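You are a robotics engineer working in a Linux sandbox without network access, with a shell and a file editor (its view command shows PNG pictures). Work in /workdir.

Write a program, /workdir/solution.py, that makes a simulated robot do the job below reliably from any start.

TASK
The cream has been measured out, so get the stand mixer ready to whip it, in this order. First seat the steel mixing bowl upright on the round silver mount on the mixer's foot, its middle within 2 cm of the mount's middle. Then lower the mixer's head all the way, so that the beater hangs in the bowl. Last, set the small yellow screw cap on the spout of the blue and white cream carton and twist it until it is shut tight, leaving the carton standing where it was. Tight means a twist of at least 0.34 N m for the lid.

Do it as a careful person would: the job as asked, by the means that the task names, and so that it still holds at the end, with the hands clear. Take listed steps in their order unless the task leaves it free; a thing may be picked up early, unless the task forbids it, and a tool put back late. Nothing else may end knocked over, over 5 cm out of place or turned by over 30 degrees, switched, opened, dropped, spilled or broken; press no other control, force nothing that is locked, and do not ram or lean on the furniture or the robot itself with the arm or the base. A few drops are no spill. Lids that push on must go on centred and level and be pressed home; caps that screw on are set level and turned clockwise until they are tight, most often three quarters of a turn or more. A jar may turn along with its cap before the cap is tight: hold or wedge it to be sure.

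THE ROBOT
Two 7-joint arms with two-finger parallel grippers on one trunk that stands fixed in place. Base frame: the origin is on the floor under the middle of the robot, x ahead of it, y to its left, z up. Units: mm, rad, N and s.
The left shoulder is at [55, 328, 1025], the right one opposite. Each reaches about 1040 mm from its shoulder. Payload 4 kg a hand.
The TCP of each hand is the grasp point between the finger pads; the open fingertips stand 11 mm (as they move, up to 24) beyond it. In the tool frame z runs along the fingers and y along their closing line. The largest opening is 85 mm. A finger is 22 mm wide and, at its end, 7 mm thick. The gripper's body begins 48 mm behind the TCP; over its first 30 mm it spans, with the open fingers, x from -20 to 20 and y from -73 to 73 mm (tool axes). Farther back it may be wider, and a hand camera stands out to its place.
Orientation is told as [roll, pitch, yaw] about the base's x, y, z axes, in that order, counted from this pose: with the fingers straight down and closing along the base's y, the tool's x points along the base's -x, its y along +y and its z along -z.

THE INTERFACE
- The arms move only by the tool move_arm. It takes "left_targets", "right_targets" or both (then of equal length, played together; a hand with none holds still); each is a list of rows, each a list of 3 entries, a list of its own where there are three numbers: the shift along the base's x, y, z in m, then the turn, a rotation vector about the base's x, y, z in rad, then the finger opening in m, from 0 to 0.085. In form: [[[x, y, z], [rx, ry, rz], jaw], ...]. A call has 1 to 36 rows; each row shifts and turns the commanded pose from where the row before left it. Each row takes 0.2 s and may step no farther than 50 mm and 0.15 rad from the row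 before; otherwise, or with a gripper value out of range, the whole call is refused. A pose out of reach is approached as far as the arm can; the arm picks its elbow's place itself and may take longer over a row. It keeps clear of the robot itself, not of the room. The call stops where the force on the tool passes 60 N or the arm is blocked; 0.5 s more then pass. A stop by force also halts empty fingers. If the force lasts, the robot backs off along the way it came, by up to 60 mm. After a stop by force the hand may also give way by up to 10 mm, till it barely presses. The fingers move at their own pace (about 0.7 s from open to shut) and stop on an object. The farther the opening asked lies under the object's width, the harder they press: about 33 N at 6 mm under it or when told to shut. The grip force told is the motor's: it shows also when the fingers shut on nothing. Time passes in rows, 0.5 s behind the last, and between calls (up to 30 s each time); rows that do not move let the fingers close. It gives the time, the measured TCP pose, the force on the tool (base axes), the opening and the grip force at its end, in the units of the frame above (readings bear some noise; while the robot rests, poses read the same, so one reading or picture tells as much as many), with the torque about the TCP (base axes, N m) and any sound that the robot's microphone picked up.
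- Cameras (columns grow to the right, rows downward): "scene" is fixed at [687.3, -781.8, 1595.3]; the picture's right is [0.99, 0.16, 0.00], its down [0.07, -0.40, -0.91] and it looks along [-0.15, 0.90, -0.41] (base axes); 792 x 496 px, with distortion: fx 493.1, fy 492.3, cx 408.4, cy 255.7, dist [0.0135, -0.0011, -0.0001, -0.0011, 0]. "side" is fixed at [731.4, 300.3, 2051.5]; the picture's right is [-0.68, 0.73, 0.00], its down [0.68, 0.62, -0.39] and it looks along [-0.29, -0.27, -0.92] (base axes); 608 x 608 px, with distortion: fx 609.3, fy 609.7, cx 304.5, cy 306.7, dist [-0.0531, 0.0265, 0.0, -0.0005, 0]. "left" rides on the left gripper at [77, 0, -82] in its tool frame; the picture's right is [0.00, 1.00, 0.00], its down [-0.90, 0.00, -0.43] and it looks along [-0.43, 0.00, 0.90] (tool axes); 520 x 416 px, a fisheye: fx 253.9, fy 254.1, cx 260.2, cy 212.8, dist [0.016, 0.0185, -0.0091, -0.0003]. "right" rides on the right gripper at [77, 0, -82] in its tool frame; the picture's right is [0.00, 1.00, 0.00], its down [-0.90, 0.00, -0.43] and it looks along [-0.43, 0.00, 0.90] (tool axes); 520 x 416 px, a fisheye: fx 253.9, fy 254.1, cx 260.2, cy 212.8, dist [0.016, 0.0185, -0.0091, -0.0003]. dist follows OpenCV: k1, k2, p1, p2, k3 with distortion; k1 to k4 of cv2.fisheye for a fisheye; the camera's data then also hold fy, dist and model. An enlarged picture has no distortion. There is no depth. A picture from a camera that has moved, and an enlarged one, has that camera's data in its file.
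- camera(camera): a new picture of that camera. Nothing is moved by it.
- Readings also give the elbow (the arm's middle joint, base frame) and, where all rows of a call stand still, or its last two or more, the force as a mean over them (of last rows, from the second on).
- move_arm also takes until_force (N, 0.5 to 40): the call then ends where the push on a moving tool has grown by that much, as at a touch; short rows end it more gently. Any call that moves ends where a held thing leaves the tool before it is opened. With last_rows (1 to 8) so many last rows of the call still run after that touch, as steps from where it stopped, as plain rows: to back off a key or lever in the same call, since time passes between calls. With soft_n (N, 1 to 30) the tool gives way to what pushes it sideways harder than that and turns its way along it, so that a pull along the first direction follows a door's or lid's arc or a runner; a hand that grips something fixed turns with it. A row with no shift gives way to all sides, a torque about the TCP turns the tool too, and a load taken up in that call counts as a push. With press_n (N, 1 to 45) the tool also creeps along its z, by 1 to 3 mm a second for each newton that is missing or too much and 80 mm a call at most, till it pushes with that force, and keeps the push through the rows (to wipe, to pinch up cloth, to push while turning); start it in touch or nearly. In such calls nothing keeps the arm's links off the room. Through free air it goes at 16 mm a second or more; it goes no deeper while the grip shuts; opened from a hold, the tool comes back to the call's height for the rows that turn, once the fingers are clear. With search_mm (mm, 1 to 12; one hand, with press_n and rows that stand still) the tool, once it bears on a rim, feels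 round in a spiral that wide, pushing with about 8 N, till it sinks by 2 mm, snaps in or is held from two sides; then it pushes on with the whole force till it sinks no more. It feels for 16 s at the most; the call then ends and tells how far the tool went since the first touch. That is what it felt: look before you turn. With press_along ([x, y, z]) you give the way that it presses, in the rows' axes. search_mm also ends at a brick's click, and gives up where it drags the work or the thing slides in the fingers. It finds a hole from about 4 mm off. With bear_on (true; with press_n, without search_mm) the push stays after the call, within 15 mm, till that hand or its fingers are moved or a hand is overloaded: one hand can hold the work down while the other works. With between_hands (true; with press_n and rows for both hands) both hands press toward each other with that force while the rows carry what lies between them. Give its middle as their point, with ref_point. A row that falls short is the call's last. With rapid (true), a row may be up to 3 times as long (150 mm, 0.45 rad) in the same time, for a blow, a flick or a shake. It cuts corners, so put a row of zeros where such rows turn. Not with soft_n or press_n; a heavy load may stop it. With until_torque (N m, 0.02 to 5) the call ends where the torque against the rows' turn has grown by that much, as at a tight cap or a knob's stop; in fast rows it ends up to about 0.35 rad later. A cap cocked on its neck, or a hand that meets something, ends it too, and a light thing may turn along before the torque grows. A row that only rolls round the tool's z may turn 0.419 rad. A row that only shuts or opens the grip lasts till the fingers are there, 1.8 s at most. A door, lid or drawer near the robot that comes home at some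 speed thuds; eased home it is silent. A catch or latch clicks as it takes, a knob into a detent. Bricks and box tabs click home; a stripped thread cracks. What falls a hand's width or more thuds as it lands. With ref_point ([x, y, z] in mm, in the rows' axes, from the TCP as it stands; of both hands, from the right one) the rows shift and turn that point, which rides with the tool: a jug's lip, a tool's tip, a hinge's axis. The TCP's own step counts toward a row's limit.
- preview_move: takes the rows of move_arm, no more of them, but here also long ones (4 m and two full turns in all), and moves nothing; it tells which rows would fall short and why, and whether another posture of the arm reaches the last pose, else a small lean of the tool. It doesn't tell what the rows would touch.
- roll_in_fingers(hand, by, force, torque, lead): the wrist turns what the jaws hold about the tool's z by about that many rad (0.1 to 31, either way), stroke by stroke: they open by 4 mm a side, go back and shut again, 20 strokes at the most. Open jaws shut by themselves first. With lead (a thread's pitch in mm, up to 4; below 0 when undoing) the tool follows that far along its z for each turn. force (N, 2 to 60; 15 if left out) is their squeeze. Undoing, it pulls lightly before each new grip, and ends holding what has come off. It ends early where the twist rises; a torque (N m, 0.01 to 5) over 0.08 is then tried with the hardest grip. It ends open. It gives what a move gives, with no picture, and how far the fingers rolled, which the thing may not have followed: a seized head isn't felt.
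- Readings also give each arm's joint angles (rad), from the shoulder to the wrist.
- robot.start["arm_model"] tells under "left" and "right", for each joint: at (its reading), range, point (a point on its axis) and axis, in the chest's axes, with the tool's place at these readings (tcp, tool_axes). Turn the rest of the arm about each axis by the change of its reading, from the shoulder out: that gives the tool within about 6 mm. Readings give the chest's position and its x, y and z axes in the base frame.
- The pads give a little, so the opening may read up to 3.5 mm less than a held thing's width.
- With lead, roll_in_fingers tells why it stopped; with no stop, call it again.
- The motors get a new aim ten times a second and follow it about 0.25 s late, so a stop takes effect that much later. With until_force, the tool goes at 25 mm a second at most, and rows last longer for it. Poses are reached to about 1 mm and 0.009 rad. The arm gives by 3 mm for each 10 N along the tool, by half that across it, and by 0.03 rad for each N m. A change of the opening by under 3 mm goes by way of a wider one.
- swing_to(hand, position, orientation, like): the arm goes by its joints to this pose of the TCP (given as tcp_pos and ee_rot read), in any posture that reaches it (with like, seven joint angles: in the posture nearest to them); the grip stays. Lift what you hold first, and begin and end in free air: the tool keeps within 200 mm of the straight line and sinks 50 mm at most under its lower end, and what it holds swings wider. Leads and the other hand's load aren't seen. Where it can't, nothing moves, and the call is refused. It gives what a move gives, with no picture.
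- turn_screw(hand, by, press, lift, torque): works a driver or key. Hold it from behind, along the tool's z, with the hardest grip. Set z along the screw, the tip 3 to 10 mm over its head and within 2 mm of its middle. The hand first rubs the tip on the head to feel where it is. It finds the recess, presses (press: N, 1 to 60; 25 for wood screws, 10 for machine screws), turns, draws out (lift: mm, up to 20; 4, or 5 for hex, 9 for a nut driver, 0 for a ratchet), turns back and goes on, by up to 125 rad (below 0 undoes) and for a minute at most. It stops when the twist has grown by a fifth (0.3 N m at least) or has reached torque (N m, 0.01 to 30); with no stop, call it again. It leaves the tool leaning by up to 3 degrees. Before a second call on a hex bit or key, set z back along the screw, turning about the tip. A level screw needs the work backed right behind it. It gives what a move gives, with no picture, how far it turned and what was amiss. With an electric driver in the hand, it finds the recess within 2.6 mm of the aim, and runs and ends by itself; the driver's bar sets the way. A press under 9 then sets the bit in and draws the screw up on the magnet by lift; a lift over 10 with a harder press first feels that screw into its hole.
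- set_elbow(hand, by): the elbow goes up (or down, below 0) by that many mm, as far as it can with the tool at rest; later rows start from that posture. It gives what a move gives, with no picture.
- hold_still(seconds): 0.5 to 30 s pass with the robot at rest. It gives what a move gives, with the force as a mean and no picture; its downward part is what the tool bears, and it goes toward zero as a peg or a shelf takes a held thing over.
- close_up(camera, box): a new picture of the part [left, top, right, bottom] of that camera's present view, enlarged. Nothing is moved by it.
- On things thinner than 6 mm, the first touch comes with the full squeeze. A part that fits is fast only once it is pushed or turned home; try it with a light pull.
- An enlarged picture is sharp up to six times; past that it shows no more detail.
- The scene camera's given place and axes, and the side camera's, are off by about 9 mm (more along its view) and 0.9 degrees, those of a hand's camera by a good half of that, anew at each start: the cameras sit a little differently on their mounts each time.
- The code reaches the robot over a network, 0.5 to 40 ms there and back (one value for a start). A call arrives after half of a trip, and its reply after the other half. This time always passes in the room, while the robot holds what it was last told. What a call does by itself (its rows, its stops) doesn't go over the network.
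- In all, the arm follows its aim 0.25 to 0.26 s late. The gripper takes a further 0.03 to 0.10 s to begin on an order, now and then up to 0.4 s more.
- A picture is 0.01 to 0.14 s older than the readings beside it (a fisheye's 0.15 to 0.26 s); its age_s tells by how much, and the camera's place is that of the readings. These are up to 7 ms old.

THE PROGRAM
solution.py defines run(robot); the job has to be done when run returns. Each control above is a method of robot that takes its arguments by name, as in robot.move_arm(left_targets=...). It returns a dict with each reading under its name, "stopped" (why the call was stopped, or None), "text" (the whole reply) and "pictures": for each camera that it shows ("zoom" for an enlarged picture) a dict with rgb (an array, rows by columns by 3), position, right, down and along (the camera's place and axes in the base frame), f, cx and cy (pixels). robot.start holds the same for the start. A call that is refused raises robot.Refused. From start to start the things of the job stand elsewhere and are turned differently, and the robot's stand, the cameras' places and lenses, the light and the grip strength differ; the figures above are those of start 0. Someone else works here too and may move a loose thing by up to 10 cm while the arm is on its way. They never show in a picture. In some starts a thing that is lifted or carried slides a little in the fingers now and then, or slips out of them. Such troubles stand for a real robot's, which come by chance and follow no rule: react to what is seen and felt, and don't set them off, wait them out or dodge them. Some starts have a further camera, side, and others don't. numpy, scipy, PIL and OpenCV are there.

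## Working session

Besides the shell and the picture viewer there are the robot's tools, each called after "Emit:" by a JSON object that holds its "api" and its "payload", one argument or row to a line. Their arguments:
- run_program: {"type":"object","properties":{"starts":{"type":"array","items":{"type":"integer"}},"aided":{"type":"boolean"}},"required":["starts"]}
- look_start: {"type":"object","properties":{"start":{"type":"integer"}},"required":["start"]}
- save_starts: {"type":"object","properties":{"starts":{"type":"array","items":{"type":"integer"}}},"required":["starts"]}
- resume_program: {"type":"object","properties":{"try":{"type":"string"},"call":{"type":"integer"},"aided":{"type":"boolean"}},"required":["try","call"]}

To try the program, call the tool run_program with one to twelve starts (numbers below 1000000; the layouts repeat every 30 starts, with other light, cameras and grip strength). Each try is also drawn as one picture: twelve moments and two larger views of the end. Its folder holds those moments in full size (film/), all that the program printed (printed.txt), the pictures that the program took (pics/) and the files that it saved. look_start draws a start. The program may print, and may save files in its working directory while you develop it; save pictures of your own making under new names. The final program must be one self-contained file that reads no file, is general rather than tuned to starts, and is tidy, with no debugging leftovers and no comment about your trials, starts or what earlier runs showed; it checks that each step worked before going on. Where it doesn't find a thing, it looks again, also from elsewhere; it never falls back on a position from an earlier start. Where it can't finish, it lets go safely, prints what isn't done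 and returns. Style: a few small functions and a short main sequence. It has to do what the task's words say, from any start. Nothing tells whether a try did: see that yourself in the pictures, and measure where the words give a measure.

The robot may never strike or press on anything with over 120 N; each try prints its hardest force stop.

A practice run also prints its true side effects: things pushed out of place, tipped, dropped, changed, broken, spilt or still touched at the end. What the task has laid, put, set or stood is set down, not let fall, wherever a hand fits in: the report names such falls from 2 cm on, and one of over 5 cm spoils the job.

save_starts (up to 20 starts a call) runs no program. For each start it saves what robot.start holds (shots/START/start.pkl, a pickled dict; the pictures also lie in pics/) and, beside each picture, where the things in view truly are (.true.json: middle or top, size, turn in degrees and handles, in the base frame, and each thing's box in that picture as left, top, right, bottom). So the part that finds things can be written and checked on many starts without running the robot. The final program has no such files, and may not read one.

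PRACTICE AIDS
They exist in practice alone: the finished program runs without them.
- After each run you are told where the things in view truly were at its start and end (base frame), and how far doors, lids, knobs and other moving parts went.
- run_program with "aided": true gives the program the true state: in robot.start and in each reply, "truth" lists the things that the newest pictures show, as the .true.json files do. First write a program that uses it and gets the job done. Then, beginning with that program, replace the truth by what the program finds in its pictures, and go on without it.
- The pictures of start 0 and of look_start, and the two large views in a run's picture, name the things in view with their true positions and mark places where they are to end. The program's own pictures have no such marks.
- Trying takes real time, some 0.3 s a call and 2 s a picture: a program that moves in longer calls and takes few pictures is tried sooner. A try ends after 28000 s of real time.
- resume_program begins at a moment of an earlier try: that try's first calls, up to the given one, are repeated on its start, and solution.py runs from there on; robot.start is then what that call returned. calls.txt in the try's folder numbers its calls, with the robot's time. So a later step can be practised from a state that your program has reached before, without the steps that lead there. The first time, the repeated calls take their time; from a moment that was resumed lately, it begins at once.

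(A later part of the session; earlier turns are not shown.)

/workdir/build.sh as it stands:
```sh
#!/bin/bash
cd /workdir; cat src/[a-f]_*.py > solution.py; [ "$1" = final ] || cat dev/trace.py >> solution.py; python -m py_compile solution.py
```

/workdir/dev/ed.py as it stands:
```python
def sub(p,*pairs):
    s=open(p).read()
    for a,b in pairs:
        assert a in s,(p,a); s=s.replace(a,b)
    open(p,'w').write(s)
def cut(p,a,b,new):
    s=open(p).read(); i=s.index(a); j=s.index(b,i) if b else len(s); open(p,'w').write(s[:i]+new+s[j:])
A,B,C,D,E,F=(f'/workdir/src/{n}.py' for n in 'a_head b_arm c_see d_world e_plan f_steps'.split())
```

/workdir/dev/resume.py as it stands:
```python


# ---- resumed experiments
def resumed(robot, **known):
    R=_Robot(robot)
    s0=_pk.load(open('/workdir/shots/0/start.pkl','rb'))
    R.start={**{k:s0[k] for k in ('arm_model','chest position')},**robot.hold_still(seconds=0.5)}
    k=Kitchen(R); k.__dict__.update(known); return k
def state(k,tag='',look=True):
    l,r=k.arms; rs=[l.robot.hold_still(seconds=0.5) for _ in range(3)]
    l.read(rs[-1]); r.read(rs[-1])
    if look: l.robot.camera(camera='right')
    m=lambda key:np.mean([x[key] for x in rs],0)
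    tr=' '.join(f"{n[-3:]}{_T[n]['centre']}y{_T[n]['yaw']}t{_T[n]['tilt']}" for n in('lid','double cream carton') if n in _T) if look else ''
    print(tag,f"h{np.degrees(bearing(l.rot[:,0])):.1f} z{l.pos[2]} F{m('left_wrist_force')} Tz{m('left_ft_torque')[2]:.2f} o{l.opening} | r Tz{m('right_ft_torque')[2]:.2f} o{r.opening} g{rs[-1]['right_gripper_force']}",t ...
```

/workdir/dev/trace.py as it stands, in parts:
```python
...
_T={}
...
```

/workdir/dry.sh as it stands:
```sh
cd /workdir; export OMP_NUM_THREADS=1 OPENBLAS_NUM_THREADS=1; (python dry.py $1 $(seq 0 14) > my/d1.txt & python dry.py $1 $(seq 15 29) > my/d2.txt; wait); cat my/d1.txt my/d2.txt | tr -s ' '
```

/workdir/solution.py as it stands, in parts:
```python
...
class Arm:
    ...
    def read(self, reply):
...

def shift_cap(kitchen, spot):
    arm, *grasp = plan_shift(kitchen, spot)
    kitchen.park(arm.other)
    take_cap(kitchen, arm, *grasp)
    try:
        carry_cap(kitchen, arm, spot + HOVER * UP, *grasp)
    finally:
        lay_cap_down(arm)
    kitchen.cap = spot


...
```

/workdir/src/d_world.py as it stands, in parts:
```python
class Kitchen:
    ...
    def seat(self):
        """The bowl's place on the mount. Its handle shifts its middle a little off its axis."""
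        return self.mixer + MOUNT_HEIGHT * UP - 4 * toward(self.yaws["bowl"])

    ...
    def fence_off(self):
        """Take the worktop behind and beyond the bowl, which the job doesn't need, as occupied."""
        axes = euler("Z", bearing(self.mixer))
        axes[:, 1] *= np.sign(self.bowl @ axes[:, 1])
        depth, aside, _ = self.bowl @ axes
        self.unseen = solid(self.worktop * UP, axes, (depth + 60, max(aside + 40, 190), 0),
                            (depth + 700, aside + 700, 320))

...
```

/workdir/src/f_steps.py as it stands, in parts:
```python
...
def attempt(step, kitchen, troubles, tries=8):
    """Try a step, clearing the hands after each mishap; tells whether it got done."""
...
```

Emit:
{"api": "run_program", "payload": {
  "starts": [381,365],
  "aided": true
}}

```text
start 381: the program ran to its end; ended at 536 s after 317 calls; force stops 0; side effects: none; picture: runs/049_start381/film.png
truly, at the start (base frame, mm): mixer bowl middle [515.0, -173.0, 985.0], turned 90.0 degrees; stand mixer middle [688.0, 70.0, 1022.0], turned -90.0 degrees; stand mixer head middle [784.0, 70.0, 1272.0], turned to 50.0 degrees (shut 0.0, open 50.0); double cream carton middle [469.0, 240.0, 976.0], turned 176.0 degrees; microwave door middle [606.0, -444.0, 1061.0], turned to 0.0 degrees (shut 0.0, open 100.0); stand mixer beater middle [614.0, 70.0, 1234.0], turned to 0.0 degrees (shut 0.0, open 180.0); lid middle [720.0, 290.0, 915.0], turned 90.0 degrees; microwave time dial middle [581.0, -688.0, 1067.0], turned to -0.0 degrees (shut 0.0, open 330.0); microwave stop button middle [590.0, -666.0, 959.0], slid to -0.0 (shut 0.0, open 2.0)
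truly, at the end (base frame, mm): mixer bowl middle [604.0, 82.0, 1026.0], turned 158.0 degrees; stand mixer middle [688.0, 70.0, 1022.0], turned -90.0 degrees; stand mixer head middle [699.0, 70.0, 1196.0], turned to -0.0 degrees (shut 0.0, open 50.0); double cream carton middle [471.0, 240.0, 976.0], turned -175.0 degrees; microwave door middle [606.0, -444.0, 1061.0], turned to 0.0 degrees (shut 0.0, open 100.0); lid middle [471.0, 240.0, 1041.0], turned -102.0 degrees
truly, parts that move: stand mixer head turns from 0 (shut) to 50 (open) degrees: 50 at the start, -0 to 50 on the way, -0 at the end; microwave door turns from 0 (shut) to 100 (open) degrees: 0 at the start, 0 to 0 on the way, 0 at the end; stand mixer beater turns from 0 (shut) to 180 (open) degrees: 0 at the start, 0 to 0 on the way, 0 at the end; microwave time dial turns from 0 (shut) to 330 (open) degrees: -0 at the start, -0 to -0 on the way, -0 at the end; microwave stop button slides from 0 (shut) to 2 (open) mm: -0 at the start, -0 to -0 on the way, -0 at the end; microwave turntable turns from 0 (shut) to 90 (open) degrees: 0 at the start, 0 to 0 on the way, 0 at the end; stand mixer speed dial turns from 0 (shut) to 120 (open) degrees: 0 at the start, 0 to 0 on the way, 0 at the end; tap spout turns from 0 (shut) to 60 (open) degrees: 0 at the start, 0 to 0 on the way, 0 at the end
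The bowl is seated, 6 mm from its place on the mount.
The head is down.
The cap is tight: 0.55 N m after 265 degrees.

start 365: the program ran to its end; ended at 476 s after 284 calls; force stops 0; side effects: none; picture: runs/049_start365/film.png
truly, at the start (base frame, mm): mixer bowl middle [448.0, -242.0, 985.0], turned 90.0 degrees; stand mixer middle [653.0, 46.0, 1022.0], turned -80.0 degrees; stand mixer head middle [747.0, 63.0, 1272.0], turned to 49.9 degrees (shut 0.0, open 50.0); double cream carton middle [509.0, 266.0, 976.0], turned 133.0 degrees; microwave door middle [556.0, -494.0, 1061.0], turned to 0.0 degrees (shut 0.0, open 100.0); lid middle [670.0, 240.0, 915.0], turned 90.0 degrees; stand mixer beater middle [580.0, 33.0, 1234.0], turned to 0.0 degrees (shut 0.0, open 180.0); microwave turntable middle [737.0, -502.0, 958.0], turned to 0.0 degrees (shut 0.0, open 90.0); microwave time dial middle [531.0, -738.0, 1067.0], turned to -0.0 degrees (shut 0.0, open 330.0); microwave stop button middle [540.0, -716.0, 959.0], slid to -0.0 (shut 0.0, open 2.0)
truly, at the end (base frame, mm): mixer bowl middle [579.0, 51.0, 1026.0], turned 134.0 degrees; stand mixer middle [653.0, 46.0, 1022.0], turned -80.0 degrees; stand mixer head middle [664.0, 48.0, 1196.0], turned to -0.0 degrees (shut 0.0, open 50.0); double cream carton middle [509.0, 266.0, 976.0], turned 132.0 degrees; microwave door middle [556.0, -494.0, 1061.0], turned to 0.0 degrees (shut 0.0, open 100.0); microwave time dial middle [531.0, -738.0, 1067.0], turned to -0.0 degrees (shut 0.0, open 330.0); lid middle [509.0, 266.0, 1041.0], turned -171.0 degrees
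truly, parts that move: stand mixer head turns from 0 (shut) to 50 (open) degrees: 49.9 at the start, -0 to 49.9 on the way, -0 at the end; microwave door turns from 0 (shut) to 100 (open) degrees: 0 at the start, 0 to 0 on the way, 0 at the end; stand mixer beater turns from 0 (shut) to 180 (open) degrees: 0 at the start, 0 to 0 on the way, 0 at the end; microwave turntable turns from 0 (shut) to 90 (open) degrees: 0 at the start, 0 to 0 on the way, 0 at the end; microwave time dial turns from 0 (shut) to 330 (open) degrees: -0 at the start, -0 to -0 on the way, -0 at the end; microwave stop button slides from 0 (shut) to 2 (open) mm: -0 at the start, -0 to -0 on the way, -0 at the end; microwave start button slides from 0 (shut) to 2 (open) mm: -0 at the start, -0 to -0 on the way, -0 at the end; stand mixer speed dial turns from 0 (shut) to 120 (open) degrees: 0 at the start, 0 to 0 on the way, 0 at the end
The bowl is seated, 7 mm from its place on the mount.
The head is down.
The cap is tight: 0.52 N m after 265 degrees.
```

```bash
cd /workdir && cat exp.sh; cat dev/exp*.py | head -40; tail -50 runs/048_start381/calls.txt | awk '{printf "%s:%s ", $1,substr($4,1,2)}'; grep calibrate runs/049_start381/trace.txt
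```

```text
#!/bin/bash
cd /workdir; cat src/[a-f]_*.py dev/trace.py dev/resume.py dev/exp.py > solution.py; python -m py_compile solution.py


def run(robot):
    k=resumed(robot,worktop=910.7,mixer=np.array([619,-30,910.7]),bowl=np.array([496,-312,910.7]),carton=np.array([543,242,910.7]),yaws=dict(mixer=pi,bowl=2.2,carton=-.05)); k.fence_off(); k.bowl=k.seat(); k.head_angle=0
    k.arms[0].camera_error=np.array([7.1,.5,.8,.3,-1.9,-3.7]); k.arms[1].camera_error=np.array([-.6,2.3,6,-2,-.1,-1.1])
    for a in k.arms[::-1]: a.jaw=a.opening=min(float(a.opening),85); k.park(a); a.grip(CAP_JAW)
    k.cap=np.array([720,190,910.7])
    global set_cap; sc=set_cap
    def set_cap(k,arm,held,heading,tilt):
        global set_cap; set_cap=sc
        arm.move(*cap_pose(k.carton+(SPOUT_TOP+8)*UP,held,heading,tilt)); arm.grip(CAP_JAW); arm.move(arm.pos+15*UP); arm.grip(0)
        arm.robot.camera(camera=arm.name); print('let',*[_T['lid'][a] for a in('centre','yaw','tilt')]); raise Failed('injected')
    try:
        print(attempt(cap_carton,k,(Failed,robot.Refused))); R=k.arms[0].robot; [R.camera(camera=c) for c in('left','right')]; print(*[_T['lid'][a] for a in('centre','yaw','tilt')])
    finally: _pk.dump(_views,open('views.pkl','wb'))


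def run(robot):
    k=resumed(robot,worktop=910.7,mixer=np.array([619,-30,910.7]),bowl=np.array([496,-312,910.7]),carton=np.array([543,242,910.7]),yaws=dict(mixer=pi,bowl=2.2,carton=-.05)); k.fence_off(); k.bowl=k.seat(); k.head_angle=0
    k.arms[0].camera_error=np.array([7.1,.5,.8,.3,-1.9,-3.7]); k.arms[1].camera_error=np.array([-.6,2.3,6,-2,-.1,-1.1])
    for a in k.arms[::-1]: a.jaw=a.opening=min(float(a.opening),85); k.park(a); a.grip(CAP_JAW)
    k.cap=np.array([720,190,910.7])
    global turn_cap; tc=turn_cap
    def turn_cap(k,*a):
        tc(k,*a); R=k.arms[0].robot; [R.camera(camera=c) for c in('left','right')]; print(_D(a),*[_T['lid'][a] for a in('centre','yaw','tilt')])
    def twirl(d):
        arm,h=plan_turn(k,k.cap,*ROLL_OVER); k.park(arm.other); take_cap(k,arm,h,pi/4); arm.follow([(arm.pos,arm.rot@r) for r in euler('Z',np.linspace(0,np.copysign(2.9,-arm.joints[6]),4))])
        arm.move(arm.pos,euler('Z',d)@arm.rot); arm.touch_down(90,force=2); arm.grip(CAP_JAW); arm.move(arm.pos+50*UP); arm.robot.camera(camera=arm.name); print('twirl',*[_T['lid'][a] for a in('centre','yaw','tilt')])
    try:
        twirl(-.9); print('-- right'); right_cap(k); print('done')
    finally: _pk.dump(_views,open('views.pkl','wb'))
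360:cl 361:mo 362:mo 363:mo 364:sw 365:sw 366:ho 367:cl 368:ho 369:cl 370:mo 371:sw 372:sw 373:mo 374:ho 375:cl 376:ho 377:cl 378:mo 379:mo 380:sw 381:mo 382:ho 383:cl 384:mo 385:ho 386:cl 387:mo 388:mo 389:mo 390:mo 391:mo 392:mo 393:mo 394:mo 395:mo 396:mo 397:mo 398:sw 399:sw 400:sw 401:sw 402:mo 403:ho 404:cl 405:ho 406:cl 407:mo 408:sw 409:sw    calibrate 910.4 [ 0.8 -2.  -5.9 -3.5  0.8  3.7] [-3.5  0.1  3.7  2.4  4.   3.5]
```

```bash
cd /workdir && cp dev/exp.py dev/exp_spout.py && cat > dev/exp.py <<'EOF'


def run(robot):
    k=resumed(robot,worktop=910.4,mixer=np.array([620,70,910.4]),bowl=np.array([515,-192,910.4]),carton=np.array([469,240,910.4]),yaws=dict(mixer=pi,bowl=2.88,carton=-.05)); k.fence_off(); k.bowl=k.seat(); k.head_angle=0
    k.arms[0].camera_error=np.array([.8,-2,-5.9,-3.5,.8,3.7]); k.arms[1].camera_error=np.array([-3.5,.1,3.7,2.4,4,3.5])
    for a in k.arms[::-1]: a.jaw=a.opening=min(float(a.opening),85)
    k.cap=np.array([720,290,910.4]); k.cap_taken_from=[k.cap]
    global lay_cap_down; tc=lay_cap_down
    def lay_cap_down(arm):
        tc(arm); arm.robot.camera(camera=arm.name); print(_sys._getframe(1).f_code.co_name,*[_T['lid'][a] for a in('centre','yaw','tilt')])
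    try:
        print(attempt(cap_carton,k,(Failed,robot.Refused))); print(*[_T['lid'][a] for a in('centre','yaw','tilt')])
    finally: _pk.dump(_views,open('views.pkl','wb'))
EOF
./exp.sh
```

```text
(no output)
```

Emit:
{"api": "resume_program", "payload": {
  "try": "048_start381",
  "call": 366,
  "aided": true
}}

```text
start 381: the program ran to its end; ended at 1385 s after 456 calls; force stops 0; side effects: none; picture: runs/050_start381/film.png
truly, at the start (base frame, mm): mixer bowl middle [515.0, -173.0, 985.0], turned 90.0 degrees; stand mixer middle [688.0, 70.0, 1022.0], turned -90.0 degrees; stand mixer head middle [784.0, 70.0, 1272.0], turned to 50.0 degrees (shut 0.0, open 50.0); double cream carton middle [469.0, 240.0, 976.0], turned 176.0 degrees; microwave door middle [606.0, -444.0, 1061.0], turned to 0.0 degrees (shut 0.0, open 100.0); stand mixer beater middle [614.0, 70.0, 1234.0], turned to 0.0 degrees (shut 0.0, open 180.0); lid middle [720.0, 290.0, 915.0], turned 90.0 degrees; microwave time dial middle [581.0, -688.0, 1067.0], turned to -0.0 degrees (shut 0.0, open 330.0); microwave stop button middle [590.0, -666.0, 959.0], slid to -0.0 (shut 0.0, open 2.0)
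truly, at the end (base frame, mm): mixer bowl middle [610.0, 74.0, 1026.0], turned 165.0 degrees; stand mixer middle [688.0, 70.0, 1022.0], turned -90.0 degrees; stand mixer head middle [699.0, 70.0, 1196.0], turned to -0.0 degrees (shut 0.0, open 50.0); double cream carton middle [469.0, 240.0, 976.0], turned 176.0 degrees; lid middle [469.0, 240.0, 1041.0], turned -26.0 degrees; stand mixer beater middle [618.0, 70.0, 1041.0], turned to 0.0 degrees (shut 0.0, open 180.0)
truly, parts that move: stand mixer head turns from 0 (shut) to 50 (open) degrees: 50 at the start, -0 to 50 on the way, -0 at the end; microwave door turns from 0 (shut) to 100 (open) degrees: 0 at the start, 0 to 0 on the way, 0 at the end; stand mixer beater turns from 0 (shut) to 180 (open) degrees: 0 at the start, 0 to 0 on the way, 0 at the end; microwave time dial turns from 0 (shut) to 330 (open) degrees: -0 at the start, -0 to -0 on the way, -0 at the end; microwave stop button slides from 0 (shut) to 2 (open) mm: -0 at the start, -0 to -0 on the way, -0 at the end; microwave turntable turns from 0 (shut) to 90 (open) degrees: 0 at the start, 0 to 0 on the way, 0 at the end; stand mixer speed dial turns from 0 (shut) to 120 (open) degrees: 0 at the start, 0 to 0 on the way, 0 at the end; tap spout turns from 0 (shut) to 60 (open) degrees: 0 at the start, 0 to 0 on the way, 0 at the end
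shift_cap [632.0, 245.0, 915.0] -77.0 180
Trouble: something has slipped out of the left hand
turn_cap [669.0, 220.0, 924.0] -1.0 90
shift_cap [675.0, 248.0, 923.0] -1.0 90
turn_cap [686.0, 214.0, 915.0] 4.0 180
shift_cap [690.0, 248.0, 915.0] 10.0 180
turn_cap [696.0, 242.0, 924.0] -142.0 90
turn_cap [692.0, 246.0, 915.0] -123.0 0
The cap is tight: 0.47 N m after 265 degrees.
True
[469.0, 240.0, 1041.0] -26.0 0
```

Emit:
{"api": "resume_program", "payload": {
  "try": "048_start381",
  "call": 409,
  "aided": true
}}

```text
start 381: the program ran to its end; ended at 1427 s after 432 calls; force stops 0; side effects: none; picture: runs/051_start381/film.png
truly, at the start (base frame, mm): mixer bowl middle [515.0, -173.0, 985.0], turned 90.0 degrees; stand mixer middle [688.0, 70.0, 1022.0], turned -90.0 degrees; stand mixer head middle [784.0, 70.0, 1272.0], turned to 50.0 degrees (shut 0.0, open 50.0); double cream carton middle [469.0, 240.0, 976.0], turned 176.0 degrees; microwave door middle [606.0, -444.0, 1061.0], turned to 0.0 degrees (shut 0.0, open 100.0); stand mixer beater middle [614.0, 70.0, 1234.0], turned to 0.0 degrees (shut 0.0, open 180.0); lid middle [720.0, 290.0, 915.0], turned 90.0 degrees; microwave time dial middle [581.0, -688.0, 1067.0], turned to -0.0 degrees (shut 0.0, open 330.0); microwave stop button middle [590.0, -666.0, 959.0], slid to -0.0 (shut 0.0, open 2.0)
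truly, at the end (base frame, mm): mixer bowl middle [610.0, 74.0, 1026.0], turned 165.0 degrees; stand mixer middle [688.0, 70.0, 1022.0], turned -90.0 degrees; stand mixer head middle [699.0, 70.0, 1196.0], turned to -0.0 degrees (shut 0.0, open 50.0); double cream carton middle [469.0, 241.0, 976.0], turned 177.0 degrees; lid middle [469.0, 241.0, 1041.0], turned 6.0 degrees; stand mixer beater middle [618.0, 70.0, 1041.0], turned to 0.0 degrees (shut 0.0, open 180.0); stand mixer speed dial middle [773.0, -3.0, 1198.0], turned to 0.0 degrees (shut 0.0, open 120.0)
truly, parts that move: stand mixer head turns from 0 (shut) to 50 (open) degrees: 50 at the start, -0 to 50 on the way, -0 at the end; microwave door turns from 0 (shut) to 100 (open) degrees: 0 at the start, 0 to 0 on the way, 0 at the end; stand mixer beater turns from 0 (shut) to 180 (open) degrees: 0 at the start, 0 to 0 on the way, 0 at the end; microwave time dial turns from 0 (shut) to 330 (open) degrees: -0 at the start, -0 to -0 on the way, -0 at the end; microwave stop button slides from 0 (shut) to 2 (open) mm: -0 at the start, -0 to -0 on the way, -0 at the end; stand mixer speed dial turns from 0 (shut) to 120 (open) degrees: 0 at the start, 0 to 0 on the way, 0 at the end; left kitchen unit cupboard door turns from 0 (shut) to 94 (open) degrees: 0 at the start, 0 to 0 on the way, 0 at the end; microwave turntable turns from 0 (shut) to 90 (open) degrees: 0 at the start, 0 to 0 on the way, 0 at the end
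shift_cap [628.0, 252.0, 923.0] -12.0 90
turn_cap [634.0, 254.0, 915.0] -93.0 180
turn_cap [644.0, 230.0, 915.0] -87.0 180
Trouble: something has slipped out of the left hand
shift_cap [631.0, 246.0, 916.0] -105.0 180
turn_cap [637.0, 238.0, 923.0] 12.0 90
turn_cap [634.0, 240.0, 915.0] -55.0 0
The cap is tight: 0.51 N m after 265 degrees.
True
[469.0, 241.0, 1041.0] 6.0 0
```

```bash
cd /workdir && python - <<'EOF'
exec(open('dev/ed.py').read())
sub(F,('def shift_cap(kitchen, spot):\n','def shift_cap(kitchen, spot):\n    """Move the fallen cap, as it lies, to a spot on the worktop."""\n'))
EOF
./build.sh final; cp solution.py my/final_052.py; awk 'length>100' solution.py; python -m pyflakes solution.py 2>&1 | head; grep -n -E "open\(|pickle|truth|cap_handled" solution.py; bash dry.sh 0 | grep -c -E "FAIL|ROUTE|GAP|REACH"; cat my/d1.txt my/d2.txt | wc -l; sed -n '/^def lay_cap_down/,/^def cap_pose/p' solution.py
```

```text
python3.13: No module named pyflakes
0
30
def lay_cap_down(arm):
    arm.touch_down(2 * HOVER, force=2)
    arm.move(arm.pos + 2 * UP, jaw=arm.opening + 9, rest=4)
    arm.glide(arm.pos + HOVER * (UP - arm.rot[:, 2]))


def shift_cap(kitchen, spot):
    """Move the fallen cap, as it lies, to a spot on the worktop."""
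    arm, *grasp = plan_shift(kitchen, spot)
    kitchen.park(arm.other)
    take_cap(kitchen, arm, *grasp)
    try:
        carry_cap(kitchen, arm, spot + HOVER * UP, *grasp)
    finally:
        lay_cap_down(arm)
    kitchen.cap = spot


def cap_is_upright(kitchen):
    """Look straight down on the cap: only its top is a plain disc."""
    above, tilt = kitchen.cap + CAP_CARRIED * UP, radians(40)
    arm, heading = plan_turn(kitchen, above, [(tilt, tilt, 0)])
    kitchen.park(arm.other)
    arm.grip(CAP_JAW)
    arm.travel(*cap_grasp(above, heading, tilt), kitchen.solids())
    shot = zoom(arm, kitchen.cap, 55)
    seen = kitchen.note("cap", [shot], [kitchen.cap], 36)
    return seen and is_plain(shot[0], kitchen.cap + CAP_HEIGHT * UP, 10)


def turn_cap(kitchen, tilt, last_tilt, roll):
    """Lift the fallen cap, turn the hand and lay the cap down again."""
    arm, heading = plan_turn(kitchen, kitchen.cap)
    kitchen.park(arm.other)
    take_cap(kitchen, arm, heading, tilt)
    held_by_its_faces = arm.opening < 2 * CAP_HEIGHT
    if held_by_its_faces:
        _, last_tilt, roll = ROLL_ASIDE
    rolls = euler("Z", np.linspace(0, np.copysign(roll, -arm.joints[6]), 4))
    arm.follow([(arm.pos, rot) for rot in aim(heading, last_tilt) @ rolls], until_force=7)
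    lay_cap_down(arm)


def right_cap(kitchen):
    """Turn a cap that may have fallen till it lies open side down."""
    for turn in 3 * RIGHTING:
        if cap_is_upright(kitchen):
            return
        kitchen.find("cap")
        if not in_the_clear(kitchen, kitchen.cap):
            shift_cap(kitchen, free_spot(kitchen))
        turn_cap(kitchen, *turn)
    raise Failed("the cap does not lie open side down")


def cap_pose(cap, held, heading, tilt):
```

Emit:
{"api": "run_program", "payload": {
  "starts": [390,399,403,407,409,412,411,410,402,397,415,395]
}}

```text
start 390: the program ran to its end; ended at 457 s after 274 calls; force stops 0; side effects: none; picture: runs/052_start390/film.png
truly, at the start (base frame, mm): mixer bowl middle [515.0, -223.0, 985.0], turned 90.0 degrees; stand mixer middle [688.0, 20.0, 1022.0], turned -90.0 degrees; stand mixer head middle [784.0, 20.0, 1272.0], turned to 50.0 degrees (shut 0.0, open 50.0); double cream carton middle [599.0, 285.0, 976.0], turned 67.0 degrees; microwave door middle [606.0, -494.0, 1061.0], turned to 0.0 degrees (shut 0.0, open 100.0); stand mixer beater middle [614.0, 20.0, 1234.0], turned to 0.0 degrees (shut 0.0, open 180.0); lid middle [720.0, 240.0, 915.0], turned 90.0 degrees
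truly, at the end (base frame, mm): mixer bowl middle [609.0, 27.0, 1026.0], turned 131.0 degrees; stand mixer middle [688.0, 20.0, 1022.0], turned -90.0 degrees; stand mixer head middle [699.0, 20.0, 1196.0], turned to -0.0 degrees (shut 0.0, open 50.0); double cream carton middle [599.0, 286.0, 976.0], turned 68.0 degrees; microwave door middle [606.0, -494.0, 1061.0], turned to -0.0 degrees (shut 0.0, open 100.0)
truly, parts that move: stand mixer head turns from 0 (shut) to 50 (open) degrees: 50 at the start, -0 to 50 on the way, -0 at the end; microwave door turns from 0 (shut) to 100 (open) degrees: 0 at the start, 0 to 0 on the way, -0 at the end; stand mixer beater turns from 0 (shut) to 180 (open) degrees: 0 at the start, 0 to 0 on the way, 0 at the end; microwave turntable turns from 0 (shut) to 90 (open) degrees: 0 at the start, 0 to 0 on the way, 0 at the end; microwave time dial turns from 0 (shut) to 330 (open) degrees: -0 at the start, -0 to -0 on the way, -0 at the end; microwave stop button slides from 0 (shut) to 2 (open) mm: -0 at the start, -0 to -0 on the way, -0 at the end; stand mixer speed dial turns from 0 (shut) to 120 (open) degrees: 0 at the start, 0 to 0 on the way, 0 at the end; microwave start button slides from 0 (shut) to 2 (open) mm: -0 at the start, -0 to -0 on the way, -0 at the end
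The bowl is seated, 4 mm from its place on the mount.
The head is down.
The cap is tight: 0.47 N m after 265 degrees.

start 399: the program ran to its end; ended at 502 s after 295 calls; force stops 0; side effects: none; picture: runs/052_start399/film.png
truly, at the start (base frame, mm): mixer bowl middle [515.0, -273.0, 985.0], turned 90.0 degrees; stand mixer middle [688.0, -30.0, 1022.0], turned -90.0 degrees; stand mixer head middle [784.0, -30.0, 1272.0], turned to 50.0 degrees (shut 0.0, open 50.0); double cream carton middle [676.0, 269.0, 976.0], turned -74.0 degrees; microwave door middle [606.0, -544.0, 1061.0], turned to 0.0 degrees (shut 0.0, open 100.0); stand mixer beater middle [614.0, -30.0, 1234.0], turned to 0.0 degrees (shut 0.0, open 180.0); lid middle [720.0, 190.0, 915.0], turned 90.0 degrees
truly, at the end (base frame, mm): mixer bowl middle [608.0, -28.0, 1026.0], turned 134.0 degrees; stand mixer middle [688.0, -30.0, 1022.0], turned -90.0 degrees; stand mixer head middle [699.0, -30.0, 1196.0], turned to -0.0 degrees (shut 0.0, open 50.0); double cream carton middle [676.0, 268.0, 976.0], turned -67.0 degrees; microwave door middle [606.0, -544.0, 1061.0], turned to 0.0 degrees (shut 0.0, open 100.0)
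truly, parts that move: stand mixer head turns from 0 (shut) to 50 (open) degrees: 50 at the start, -0 to 50 on the way, -0 at the end; microwave door turns from 0 (shut) to 100 (open) degrees: 0 at the start, 0 to 0 on the way, 0 at the end; stand mixer beater turns from 0 (shut) to 180 (open) degrees: 0 at the start, 0 to 0 on the way, 0 at the end; stand mixer speed dial turns from 0 (shut) to 120 (open) degrees: 0 at the start, 0 to 0 on the way, 0 at the end; microwave turntable turns from 0 (shut) to 90 (open) degrees: 0 at the start, 0 to 0 on the way, 0 at the end; microwave time dial turns from 0 (shut) to 330 (open) degrees: -0 at the start, -0 to -0 on the way, -0 at the end; microwave stop button slides from 0 (shut) to 2 (open) mm: -0 at the start, -0 to -0 on the way, -0 at the end; microwave start button slides from 0 (shut) to 2 (open) mm: -0 at the start, -0 to -0 on the way, -0 at the end
The bowl is seated, 8 mm from its place on the mount.
The head is down.
The cap is tight: 0.47 N m after 265 degrees.

start 403: the program ran to its end; ended at 472 s after 268 calls; force stops 0; side effects: none; picture: runs/052_start403/film.png
truly, at the start (base frame, mm): mixer bowl middle [565.0, -223.0, 985.0], turned 90.0 degrees; stand mixer middle [738.0, 20.0, 1022.0], turned -90.0 degrees; stand mixer head middle [834.0, 20.0, 1272.0], turned to 50.0 degrees (shut 0.0, open 50.0); double cream carton middle [547.0, 318.0, 976.0], turned -13.0 degrees; microwave door middle [656.0, -494.0, 1061.0], turned to 0.0 degrees (shut 0.0, open 100.0); stand mixer beater middle [664.0, 20.0, 1234.0], turned to 0.0 degrees (shut 0.0, open 180.0)
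truly, at the end (base frame, mm): mixer bowl middle [658.0, 25.0, 1026.0], turned 132.0 degrees; stand mixer middle [738.0, 20.0, 1022.0], turned -90.0 degrees; stand mixer head middle [749.0, 20.0, 1196.0], turned to -0.0 degrees (shut 0.0, open 50.0); double cream carton middle [547.0, 317.0, 976.0], turned -17.0 degrees; lid middle [547.0, 317.0, 1041.0], turned -179.0 degrees
truly, parts that move: stand mixer head turns from 0 (shut) to 50 (open) degrees: 50 at the start, -0 to 50 on the way, -0 at the end; microwave door turns from 0 (shut) to 100 (open) degrees: 0 at the start, 0 to 0 on the way, 0 at the end; stand mixer beater turns from 0 (shut) to 180 (open) degrees: 0 at the start, 0 to 0 on the way, 0 at the end; microwave turntable turns from 0 (shut) to 90 (open) degrees: 0 at the start, 0 to 0 on the way, 0 at the end; microwave time dial turns from 0 (shut) to 330 (open) degrees: -0 at the start, -0 to -0 on the way, -0 at the end; microwave stop button slides from 0 (shut) to 2 (open) mm: -0 at the start, -0 to -0 on the way, -0 at the end; stand mixer speed dial turns from 0 (shut) to 120 (open) degrees: 0 at the start, 0 to 0 on the way, 0 at the end; microwave start button slides from 0 (shut) to 2 (open) mm: -0 at the start, -0 to -0 on the way, -0 at the end
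The bowl is seated, 4 mm from its place on the mount.
The head is down.
The cap is tight: 0.47 N m after 265 degrees.

start 407: the program ran to its end; ended at 474 s after 276 calls; force stops 0; side effects: none; picture: runs/052_start407/film.png
truly, at the start (base frame, mm): mixer bowl middle [515.0, -223.0, 985.0], turned 90.0 degrees; stand mixer middle [779.0, -40.0, 1022.0], turned -4.0 degrees; stand mixer head middle [785.0, 56.0, 1272.0], turned to 49.9 degrees (shut 0.0, open 50.0); double cream carton middle [545.0, 212.0, 976.0], turned -165.0 degrees; microwave door middle [606.0, -494.0, 1061.0], turned to 0.0 degrees (shut 0.0, open 100.0); lid middle [720.0, 240.0, 915.0], turned 90.0 degrees
truly, at the end (base frame, mm): mixer bowl middle [786.0, -95.0, 1026.0], turned 43.0 degrees; stand mixer middle [779.0, -40.0, 1022.0], turned -4.0 degrees; stand mixer head middle [779.0, -29.0, 1196.0], turned to -0.0 degrees (shut 0.0, open 50.0); double cream carton middle [543.0, 211.0, 976.0], turned -152.0 degrees; microwave door middle [606.0, -494.0, 1061.0], turned to 0.0 degrees (shut 0.0, open 100.0)
truly, parts that move: stand mixer head turns from 0 (shut) to 50 (open) degrees: 49.9 at the start, -0 to 49.9 on the way, -0 at the end; microwave door turns from 0 (shut) to 100 (open) degrees: 0 at the start, 0 to 0 on the way, 0 at the end; stand mixer beater turns from 0 (shut) to 180 (open) degrees: 0 at the start, 0 to 0 on the way, 0 at the end; microwave turntable turns from 0 (shut) to 90 (open) degrees: 0 at the start, 0 to 0 on the way, 0 at the end; microwave time dial turns from 0 (shut) to 330 (open) degrees: -0 at the start, -0 to -0 on the way, -0 at the end; tap spout turns from 0 (shut) to 60 (open) degrees: 0 at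 the start, 0 to 0 on the way, 0 at the end; tap lever turns from 0 (shut) to 40 (open) degrees: -0 at the start, -0 to -0 on the way, -0 at the end
The bowl is seated, 4 mm from its place on the mount.
The head is down.
The cap is tight: 0.49 N m after 254 degrees.

start 409: the program ran to its end; ended at 470 s after 286 calls; force stops 0; side effects: none; picture: runs/052_start409/film.png
truly, at the start (base frame, mm): mixer bowl middle [515.0, -273.0, 985.0], turned 90.0 degrees; stand mixer middle [688.0, -30.0, 1022.0], turned -90.0 degrees; stand mixer head middle [784.0, -30.0, 1272.0], turned to 50.0 degrees (shut 0.0, open 50.0); double cream carton middle [617.0, 192.0, 976.0], turned -138.0 degrees; microwave door middle [606.0, -544.0, 1061.0], turned to 0.0 degrees (shut 0.0, open 100.0); stand mixer beater middle [614.0, -30.0, 1234.0], turned to 0.0 degrees (shut 0.0, open 180.0); lid middle [720.0, 190.0, 915.0], turned 90.0 degrees
truly, at the end (base frame, mm): mixer bowl middle [611.0, -19.0, 1026.0], turned 137.0 degrees; stand mixer middle [688.0, -30.0, 1022.0], turned -90.0 degrees; stand mixer head middle [699.0, -30.0, 1196.0], turned to -0.0 degrees (shut 0.0, open 50.0); double cream carton middle [616.0, 190.0, 976.0], turned -149.0 degrees; microwave door middle [606.0, -544.0, 1061.0], turned to 0.0 degrees (shut 0.0, open 100.0)
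truly, parts that move: stand mixer head turns from 0 (shut) to 50 (open) degrees: 50 at the start, -0 to 50 on the way, -0 at the end; microwave door turns from 0 (shut) to 100 (open) degrees: 0 at the start, 0 to 0 on the way, 0 at the end; stand mixer beater turns from 0 (shut) to 180 (open) degrees: 0 at the start, 0 to 0 on the way, 0 at the end; microwave turntable turns from 0 (shut) to 90 (open) degrees: 0 at the start, 0 to 0 on the way, 0 at the end; microwave time dial turns from 0 (shut) to 330 (open) degrees: -0 at the start, -0 to -0 on the way, -0 at the end; microwave stop button slides from 0 (shut) to 2 (open) mm: -0 at the start, -0 to -0 on the way, -0 at the end; microwave start button slides from 0 (shut) to 2 (open) mm: -0 at the start, -0 to -0 on the way, -0 at the end; tap spout turns from 0 (shut) to 60 (open) degrees: 0 at the start, 0 to 0 on the way, 0 at the end
The bowl is seated, 2 mm from its place on the mount.
The head is down.
The cap is tight: 0.54 N m after 272 degrees.

start 412: the program ran to its end; ended at 457 s after 276 calls; force stops 0; side effects: none; picture: runs/052_start412/film.png
truly, at the start (base frame, mm): mixer bowl middle [498.0, -300.0, 985.0], turned 90.0 degrees; stand mixer middle [688.0, -30.0, 1022.0], turned -90.0 degrees; stand mixer head middle [784.0, -30.0, 1272.0], turned to 50.0 degrees (shut 0.0, open 50.0); double cream carton middle [729.0, 255.0, 976.0], turned -90.0 degrees; microwave door middle [606.0, -544.0, 1061.0], turned to 0.0 degrees (shut 0.0, open 100.0); stand mixer beater middle [614.0, -30.0, 1234.0], turned to 0.0 degrees (shut 0.0, open 180.0); lid middle [720.0, 190.0, 915.0], turned 90.0 degrees
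truly, at the end (base frame, mm): mixer bowl middle [610.0, -27.0, 1026.0], turned 131.0 degrees; stand mixer middle [688.0, -30.0, 1022.0], turned -90.0 degrees; stand mixer head middle [699.0, -30.0, 1196.0], turned to -0.0 degrees (shut 0.0, open 50.0); double cream carton middle [728.0, 254.0, 976.0], turned -85.0 degrees; microwave door middle [606.0, -544.0, 1061.0], turned to 0.0 degrees (shut 0.0, open 100.0)
truly, parts that move: stand mixer head turns from 0 (shut) to 50 (open) degrees: 50 at the start, -0 to 50 on the way, -0 at the end; microwave door turns from 0 (shut) to 100 (open) degrees: 0 at the start, 0 to 0 on the way, 0 at the end; stand mixer beater turns from 0 (shut) to 180 (open) degrees: 0 at the start, 0 to 0 on the way, 0 at the end; microwave time dial turns from 0 (shut) to 330 (open) degrees: -0 at the start, -0 to -0 on the way, -0 at the end; microwave turntable turns from 0 (shut) to 90 (open) degrees: 0 at the start, 0 to 0 on the way, 0 at the end; microwave stop button slides from 0 (shut) to 2 (open) mm: -0 at the start, -0 to -0 on the way, -0 at the end; microwave start button slides from 0 (shut) to 2 (open) mm: -0 at the start, -0 to -0 on the way, -0 at the end; tap spout turns from 0 (shut) to 60 (open) degrees: 0 at the start, 0 to 0 on the way, 0 at the end
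The bowl is seated, 6 mm from its place on the mount.
The head is down.
The cap is tight: 0.50 N m after 265 degrees.

start 411: the program ran to its end; ended at 534 s after 311 calls; force stops 0; side effects: none; picture: runs/052_start411/film.png
truly, at the start (base frame, mm): mixer bowl middle [515.0, -173.0, 985.0], turned 90.0 degrees; stand mixer middle [688.0, 70.0, 1022.0], turned -90.0 degrees; stand mixer head middle [784.0, 70.0, 1272.0], turned to 50.0 degrees (shut 0.0, open 50.0); double cream carton middle [469.0, 240.0, 976.0], turned 176.0 degrees; microwave door middle [606.0, -444.0, 1061.0], turned to 0.0 degrees (shut 0.0, open 100.0); stand mixer beater middle [614.0, 70.0, 1234.0], turned to 0.0 degrees (shut 0.0, open 180.0); lid middle [720.0, 290.0, 915.0], turned 90.0 degrees; microwave time dial middle [581.0, -688.0, 1067.0], turned to -0.0 degrees (shut 0.0, open 330.0); microwave stop button middle [590.0, -666.0, 959.0], slid to -0.0 (shut 0.0, open 2.0)
truly, at the end (base frame, mm): mixer bowl middle [606.0, 67.0, 1026.0], turned 166.0 degrees; stand mixer middle [688.0, 70.0, 1022.0], turned -90.0 degrees; stand mixer head middle [699.0, 70.0, 1196.0], turned to -0.0 degrees (shut 0.0, open 50.0); double cream carton middle [472.0, 242.0, 976.0], turned -175.0 degrees; microwave door middle [606.0, -444.0, 1061.0], turned to 0.0 degrees (shut 0.0, open 100.0); lid middle [472.0, 242.0, 1041.0], turned -109.0 degrees
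truly, parts that move: stand mixer head turns from 0 (shut) to 50 (open) degrees: 50 at the start, -0 to 50 on the way, -0 at the end; microwave door turns from 0 (shut) to 100 (open) degrees: 0 at the start, 0 to 0 on the way, 0 at the end; stand mixer beater turns from 0 (shut) to 180 (open) degrees: 0 at the start, 0 to 0 on the way, 0 at the end; microwave time dial turns from 0 (shut) to 330 (open) degrees: -0 at the start, -0 to -0 on the way, -0 at the end; microwave stop button slides from 0 (shut) to 2 (open) mm: -0 at the start, -0 to -0 on the way, -0 at the end; microwave turntable turns from 0 (shut) to 90 (open) degrees: 0 at the start, 0 to 0 on the way, 0 at the end; tap spout turns from 0 (shut) to 60 (open) degrees: 0 at the start, 0 to 0 on the way, 0 at the end; tap lever turns from 0 (shut) to 40 (open) degrees: -0 at the start, -0 to -0 on the way, -0 at the end
The bowl is seated, 6 mm from its place on the mount.
The head is down.
The cap is tight: 0.43 N m after 265 degrees.

start 410: the program ran to its end; ended at 488 s after 293 calls; force stops 0; side effects: none; picture: runs/052_start410/film.png
truly, at the start (base frame, mm): mixer bowl middle [498.0, -294.0, 985.0], turned 90.0 degrees; stand mixer middle [688.0, -30.0, 1022.0], turned -90.0 degrees; stand mixer head middle [784.0, -30.0, 1272.0], turned to 50.0 degrees (shut 0.0, open 50.0); double cream carton middle [543.0, 242.0, 976.0], turned 177.0 degrees; microwave door middle [606.0, -544.0, 1061.0], turned to 0.0 degrees (shut 0.0, open 100.0); stand mixer beater middle [614.0, -30.0, 1234.0], turned to 0.0 degrees (shut 0.0, open 180.0); lid middle [720.0, 190.0, 915.0], turned 90.0 degrees
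truly, at the end (base frame, mm): mixer bowl middle [611.0, -25.0, 1026.0], turned 131.0 degrees; stand mixer middle [688.0, -30.0, 1022.0], turned -90.0 degrees; stand mixer head middle [699.0, -30.0, 1196.0], turned to -0.0 degrees (shut 0.0, open 50.0); double cream carton middle [544.0, 242.0, 976.0], turned 180.0 degrees; microwave door middle [606.0, -544.0, 1061.0], turned to 0.0 degrees (shut 0.0, open 100.0)
truly, parts that move: stand mixer head turns from 0 (shut) to 50 (open) degrees: 50 at the start, -0 to 50 on the way, -0 at the end; microwave door turns from 0 (shut) to 100 (open) degrees: 0 at the start, 0 to 0 on the way, 0 at the end; stand mixer beater turns from 0 (shut) to 180 (open) degrees: 0 at the start, 0 to 0 on the way, 0 at the end; stand mixer speed dial turns from 0 (shut) to 120 (open) degrees: 0 at the start, 0 to 0 on the way, 0 at the end; microwave turntable turns from 0 (shut) to 90 (open) degrees: 0 at the start, 0 to 0 on the way, 0 at the end; microwave time dial turns from 0 (shut) to 330 (open) degrees: -0 at the start, -0 to -0 on the way, -0 at the end; microwave stop button slides from 0 (shut) to 2 (open) mm: -0 at the start, -0 to -0 on the way, -0 at the end; microwave start button slides from 0 (shut) to 2 (open) mm: -0 at the start, -0 to -0 on the way, -0 at the end
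The bowl is seated, 6 mm from its place on the mount.
The head is down.
The cap is tight: 0.50 N m after 265 degrees.

start 402: the program ran to its end; ended at 464 s after 284 calls; force stops 0; side effects: none; picture: runs/052_start402/film.png
truly, at the start (base frame, mm): mixer bowl middle [615.0, -273.0, 985.0], turned 90.0 degrees; stand mixer middle [788.0, -30.0, 1022.0], turned -90.0 degrees; stand mixer head middle [884.0, -30.0, 1272.0], turned to 50.0 degrees (shut 0.0, open 50.0); double cream carton middle [683.0, 263.0, 976.0], turned -63.0 degrees; microwave door middle [706.0, -544.0, 1061.0], turned to 0.0 degrees (shut 0.0, open 100.0)
truly, at the end (base frame, mm): mixer bowl middle [709.0, -21.0, 1026.0], turned 130.0 degrees; stand mixer middle [788.0, -30.0, 1022.0], turned -90.0 degrees; stand mixer head middle [799.0, -30.0, 1196.0], turned to -0.0 degrees (shut 0.0, open 50.0); double cream carton middle [683.0, 263.0, 976.0], turned -61.0 degrees
truly, parts that move: stand mixer head turns from 0 (shut) to 50 (open) degrees: 50 at the start, -0 to 50 on the way, -0 at the end; microwave door turns from 0 (shut) to 100 (open) degrees: 0 at the start, 0 to 0 on the way, 0 at the end; stand mixer beater turns from 0 (shut) to 180 (open) degrees: 0 at the start, 0 to 0 on the way, 0 at the end; microwave turntable turns from 0 (shut) to 90 (open) degrees: 0 at the start, 0 to 0 on the way, 0 at the end; microwave time dial turns from 0 (shut) to 330 (open) degrees: -0 at the start, -0 to -0 on the way, -0 at the end; microwave stop button slides from 0 (shut) to 2 (open) mm: -0 at the start, -0 to -0 on the way, -0 at the end; stand mixer speed dial turns from 0 (shut) to 120 (open) degrees: 0 at the start, 0 to 0 on the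 way, 0 at the end; microwave start button slides from 0 (shut) to 2 (open) mm: -0 at the start, -0 to -0 on the way, -0 at the end
The bowl is seated, 3 mm from its place on the mount.
The head is down.
The cap is tight: 0.49 N m after 265 degrees.

start 397: the program ran to its end; ended at 478 s after 296 calls; force stops 0; side effects: none; picture: runs/052_start397/film.png
truly, at the start (base frame, mm): mixer bowl middle [565.0, -323.0, 985.0], turned 90.0 degrees; stand mixer middle [738.0, -80.0, 1022.0], turned -90.0 degrees; stand mixer head middle [834.0, -80.0, 1272.0], turned to 50.0 degrees (shut 0.0, open 50.0); double cream carton middle [802.0, 227.0, 977.0], turned 144.0 degrees; microwave door middle [656.0, -594.0, 1061.0], turned to 0.0 degrees (shut 0.0, open 100.0); stand mixer beater middle [664.0, -80.0, 1234.0], turned to 0.0 degrees (shut 0.0, open 180.0)
truly, at the end (base frame, mm): mixer bowl middle [662.0, -69.0, 1026.0], turned 137.0 degrees; stand mixer middle [738.0, -80.0, 1022.0], turned -90.0 degrees; stand mixer head middle [749.0, -80.0, 1196.0], turned to -0.0 degrees (shut 0.0, open 50.0); double cream carton middle [805.0, 225.0, 976.0], turned 142.0 degrees
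truly, parts that move: stand mixer head turns from 0 (shut) to 50 (open) degrees: 50 at the start, -0 to 50 on the way, -0 at the end; microwave door turns from 0 (shut) to 100 (open) degrees: 0 at the start, 0 to 0 on the way, 0 at the end; stand mixer beater turns from 0 (shut) to 180 (open) degrees: 0 at the start, 0 to 0 on the way, 0 at the end; stand mixer speed dial turns from 0 (shut) to 120 (open) degrees: 0 at the start, 0 to 0 on the way, 0 at the end; microwave turntable turns from 0 (shut) to 90 (open) degrees: 0 at the start, 0 to 0 on the way, 0 at the end; microwave time dial turns from 0 (shut) to 330 (open) degrees: -0 at the start, -0 to -0 on the way, -0 at the end; microwave stop button slides from 0 (shut) to 2 (open) mm: -0 at the start, -0 to -0 on the way, -0 at the end; microwave start button slides from 0 (shut) to 2 (open) mm: -0 at the start, -0 to -0 on the way, -0 at the end
The bowl is seated, 6 mm from its place on the mount.
The head is down.
The cap is tight: 0.42 N m after 261 degrees.

start 415: the program ran to its end; ended at 489 s after 290 calls; force stops 0; side effects: none; picture: runs/052_start415/film.png
truly, at the start (base frame, mm): mixer bowl middle [515.0, -273.0, 985.0], turned 90.0 degrees; stand mixer middle [688.0, -30.0, 1022.0], turned -90.0 degrees; stand mixer head middle [784.0, -30.0, 1272.0], turned to 50.0 degrees (shut 0.0, open 50.0); double cream carton middle [713.0, 249.0, 976.0], turned 170.0 degrees; microwave door middle [606.0, -544.0, 1061.0], turned to 0.0 degrees (shut 0.0, open 100.0); stand mixer beater middle [614.0, -30.0, 1234.0], turned to 0.0 degrees (shut 0.0, open 180.0); lid middle [720.0, 190.0, 915.0], turned 90.0 degrees
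truly, at the end (base frame, mm): mixer bowl middle [609.0, -24.0, 1026.0], turned 132.0 degrees; stand mixer middle [688.0, -30.0, 1022.0], turned -90.0 degrees; stand mixer head middle [699.0, -30.0, 1196.0], turned to -0.0 degrees (shut 0.0, open 50.0); double cream carton middle [711.0, 251.0, 976.0], turned -180.0 degrees; microwave door middle [606.0, -544.0, 1061.0], turned to 0.0 degrees (shut 0.0, open 100.0)
truly, parts that move: stand mixer head turns from 0 (shut) to 50 (open) degrees: 50 at the start, -0 to 50 on the way, -0 at the end; microwave door turns from 0 (shut) to 100 (open) degrees: 0 at the start, 0 to 0 on the way, 0 at the end; stand mixer beater turns from 0 (shut) to 180 (open) degrees: 0 at the start, 0 to 0 on the way, 0 at the end; stand mixer speed dial turns from 0 (shut) to 120 (open) degrees: 0 at the start, 0 to 0 on the way, 0 at the end; microwave turntable turns from 0 (shut) to 90 (open) degrees: 0 at the start, 0 to 0 on the way, 0 at the end; microwave time dial turns from 0 (shut) to 330 (open) degrees: -0 at the start, -0 to -0 on the way, -0 at the end; microwave stop button slides from 0 (shut) to 2 (open) mm: -0 at the start, -0 to -0 on the way, -0 at the end; microwave start button slides from 0 (shut) to 2 (open) mm: -0 at the start, -0 to -0 on the way, -0 at the end
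The bowl is seated, 4 mm from its place on the mount.
The head is down.
The cap is tight: 0.53 N m after 265 degrees.

start 395: the program ran to its end; ended at 476 s after 282 calls; force stops 0; side effects: none; picture: runs/052_start395/film.png
truly, at the start (base frame, mm): mixer bowl middle [448.0, -242.0, 985.0], turned 90.0 degrees; stand mixer middle [653.0, 46.0, 1022.0], turned -80.0 degrees; stand mixer head middle [747.0, 63.0, 1272.0], turned to 49.9 degrees (shut 0.0, open 50.0); double cream carton middle [509.0, 266.0, 976.0], turned 133.0 degrees; microwave door middle [556.0, -494.0, 1061.0], turned to 0.0 degrees (shut 0.0, open 100.0); lid middle [670.0, 240.0, 915.0], turned 90.0 degrees; stand mixer beater middle [580.0, 33.0, 1234.0], turned to 0.0 degrees (shut 0.0, open 180.0); microwave turntable middle [737.0, -502.0, 958.0], turned to 0.0 degrees (shut 0.0, open 90.0); microwave time dial middle [531.0, -738.0, 1067.0], turned to -0.0 degrees (shut 0.0, open 330.0); microwave stop button middle [540.0, -716.0, 959.0], slid to -0.0 (shut 0.0, open 2.0)
truly, at the end (base frame, mm): mixer bowl middle [576.0, 41.0, 1026.0], turned 140.0 degrees; stand mixer middle [653.0, 46.0, 1022.0], turned -80.0 degrees; stand mixer head middle [664.0, 48.0, 1196.0], turned to -0.0 degrees (shut 0.0, open 50.0); double cream carton middle [509.0, 266.0, 976.0], turned 132.0 degrees; microwave door middle [556.0, -494.0, 1061.0], turned to 0.0 degrees (shut 0.0, open 100.0); microwave time dial middle [531.0, -738.0, 1067.0], turned to -0.0 degrees (shut 0.0, open 330.0)
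truly, parts that move: stand mixer head turns from 0 (shut) to 50 (open) degrees: 49.9 at the start, -0 to 49.9 on the way, -0 at the end; microwave door turns from 0 (shut) to 100 (open) degrees: 0 at the start, 0 to 0 on the way, 0 at the end; stand mixer beater turns from 0 (shut) to 180 (open) degrees: 0 at the start, 0 to 0 on the way, 0 at the end; microwave turntable turns from 0 (shut) to 90 (open) degrees: 0 at the start, 0 to 0 on the way, 0 at the end; microwave time dial turns from 0 (shut) to 330 (open) degrees: -0 at the start, -0 to -0 on the way, -0 at the end; microwave stop button slides from 0 (shut) to 2 (open) mm: -0 at the start, -0 to -0 on the way, -0 at the end; microwave start button slides from 0 (shut) to 2 (open) mm: -0 at the start, -0 to -0 on the way, -0 at the end; stand mixer speed dial turns from 0 (shut) to 120 (open) degrees: 0 at the start, 0 to 0 on the way, 0 at the end
The bowl is seated, 4 mm from its place on the mount.
The head is down.
The cap is tight: 0.49 N m after 272 degrees.
```

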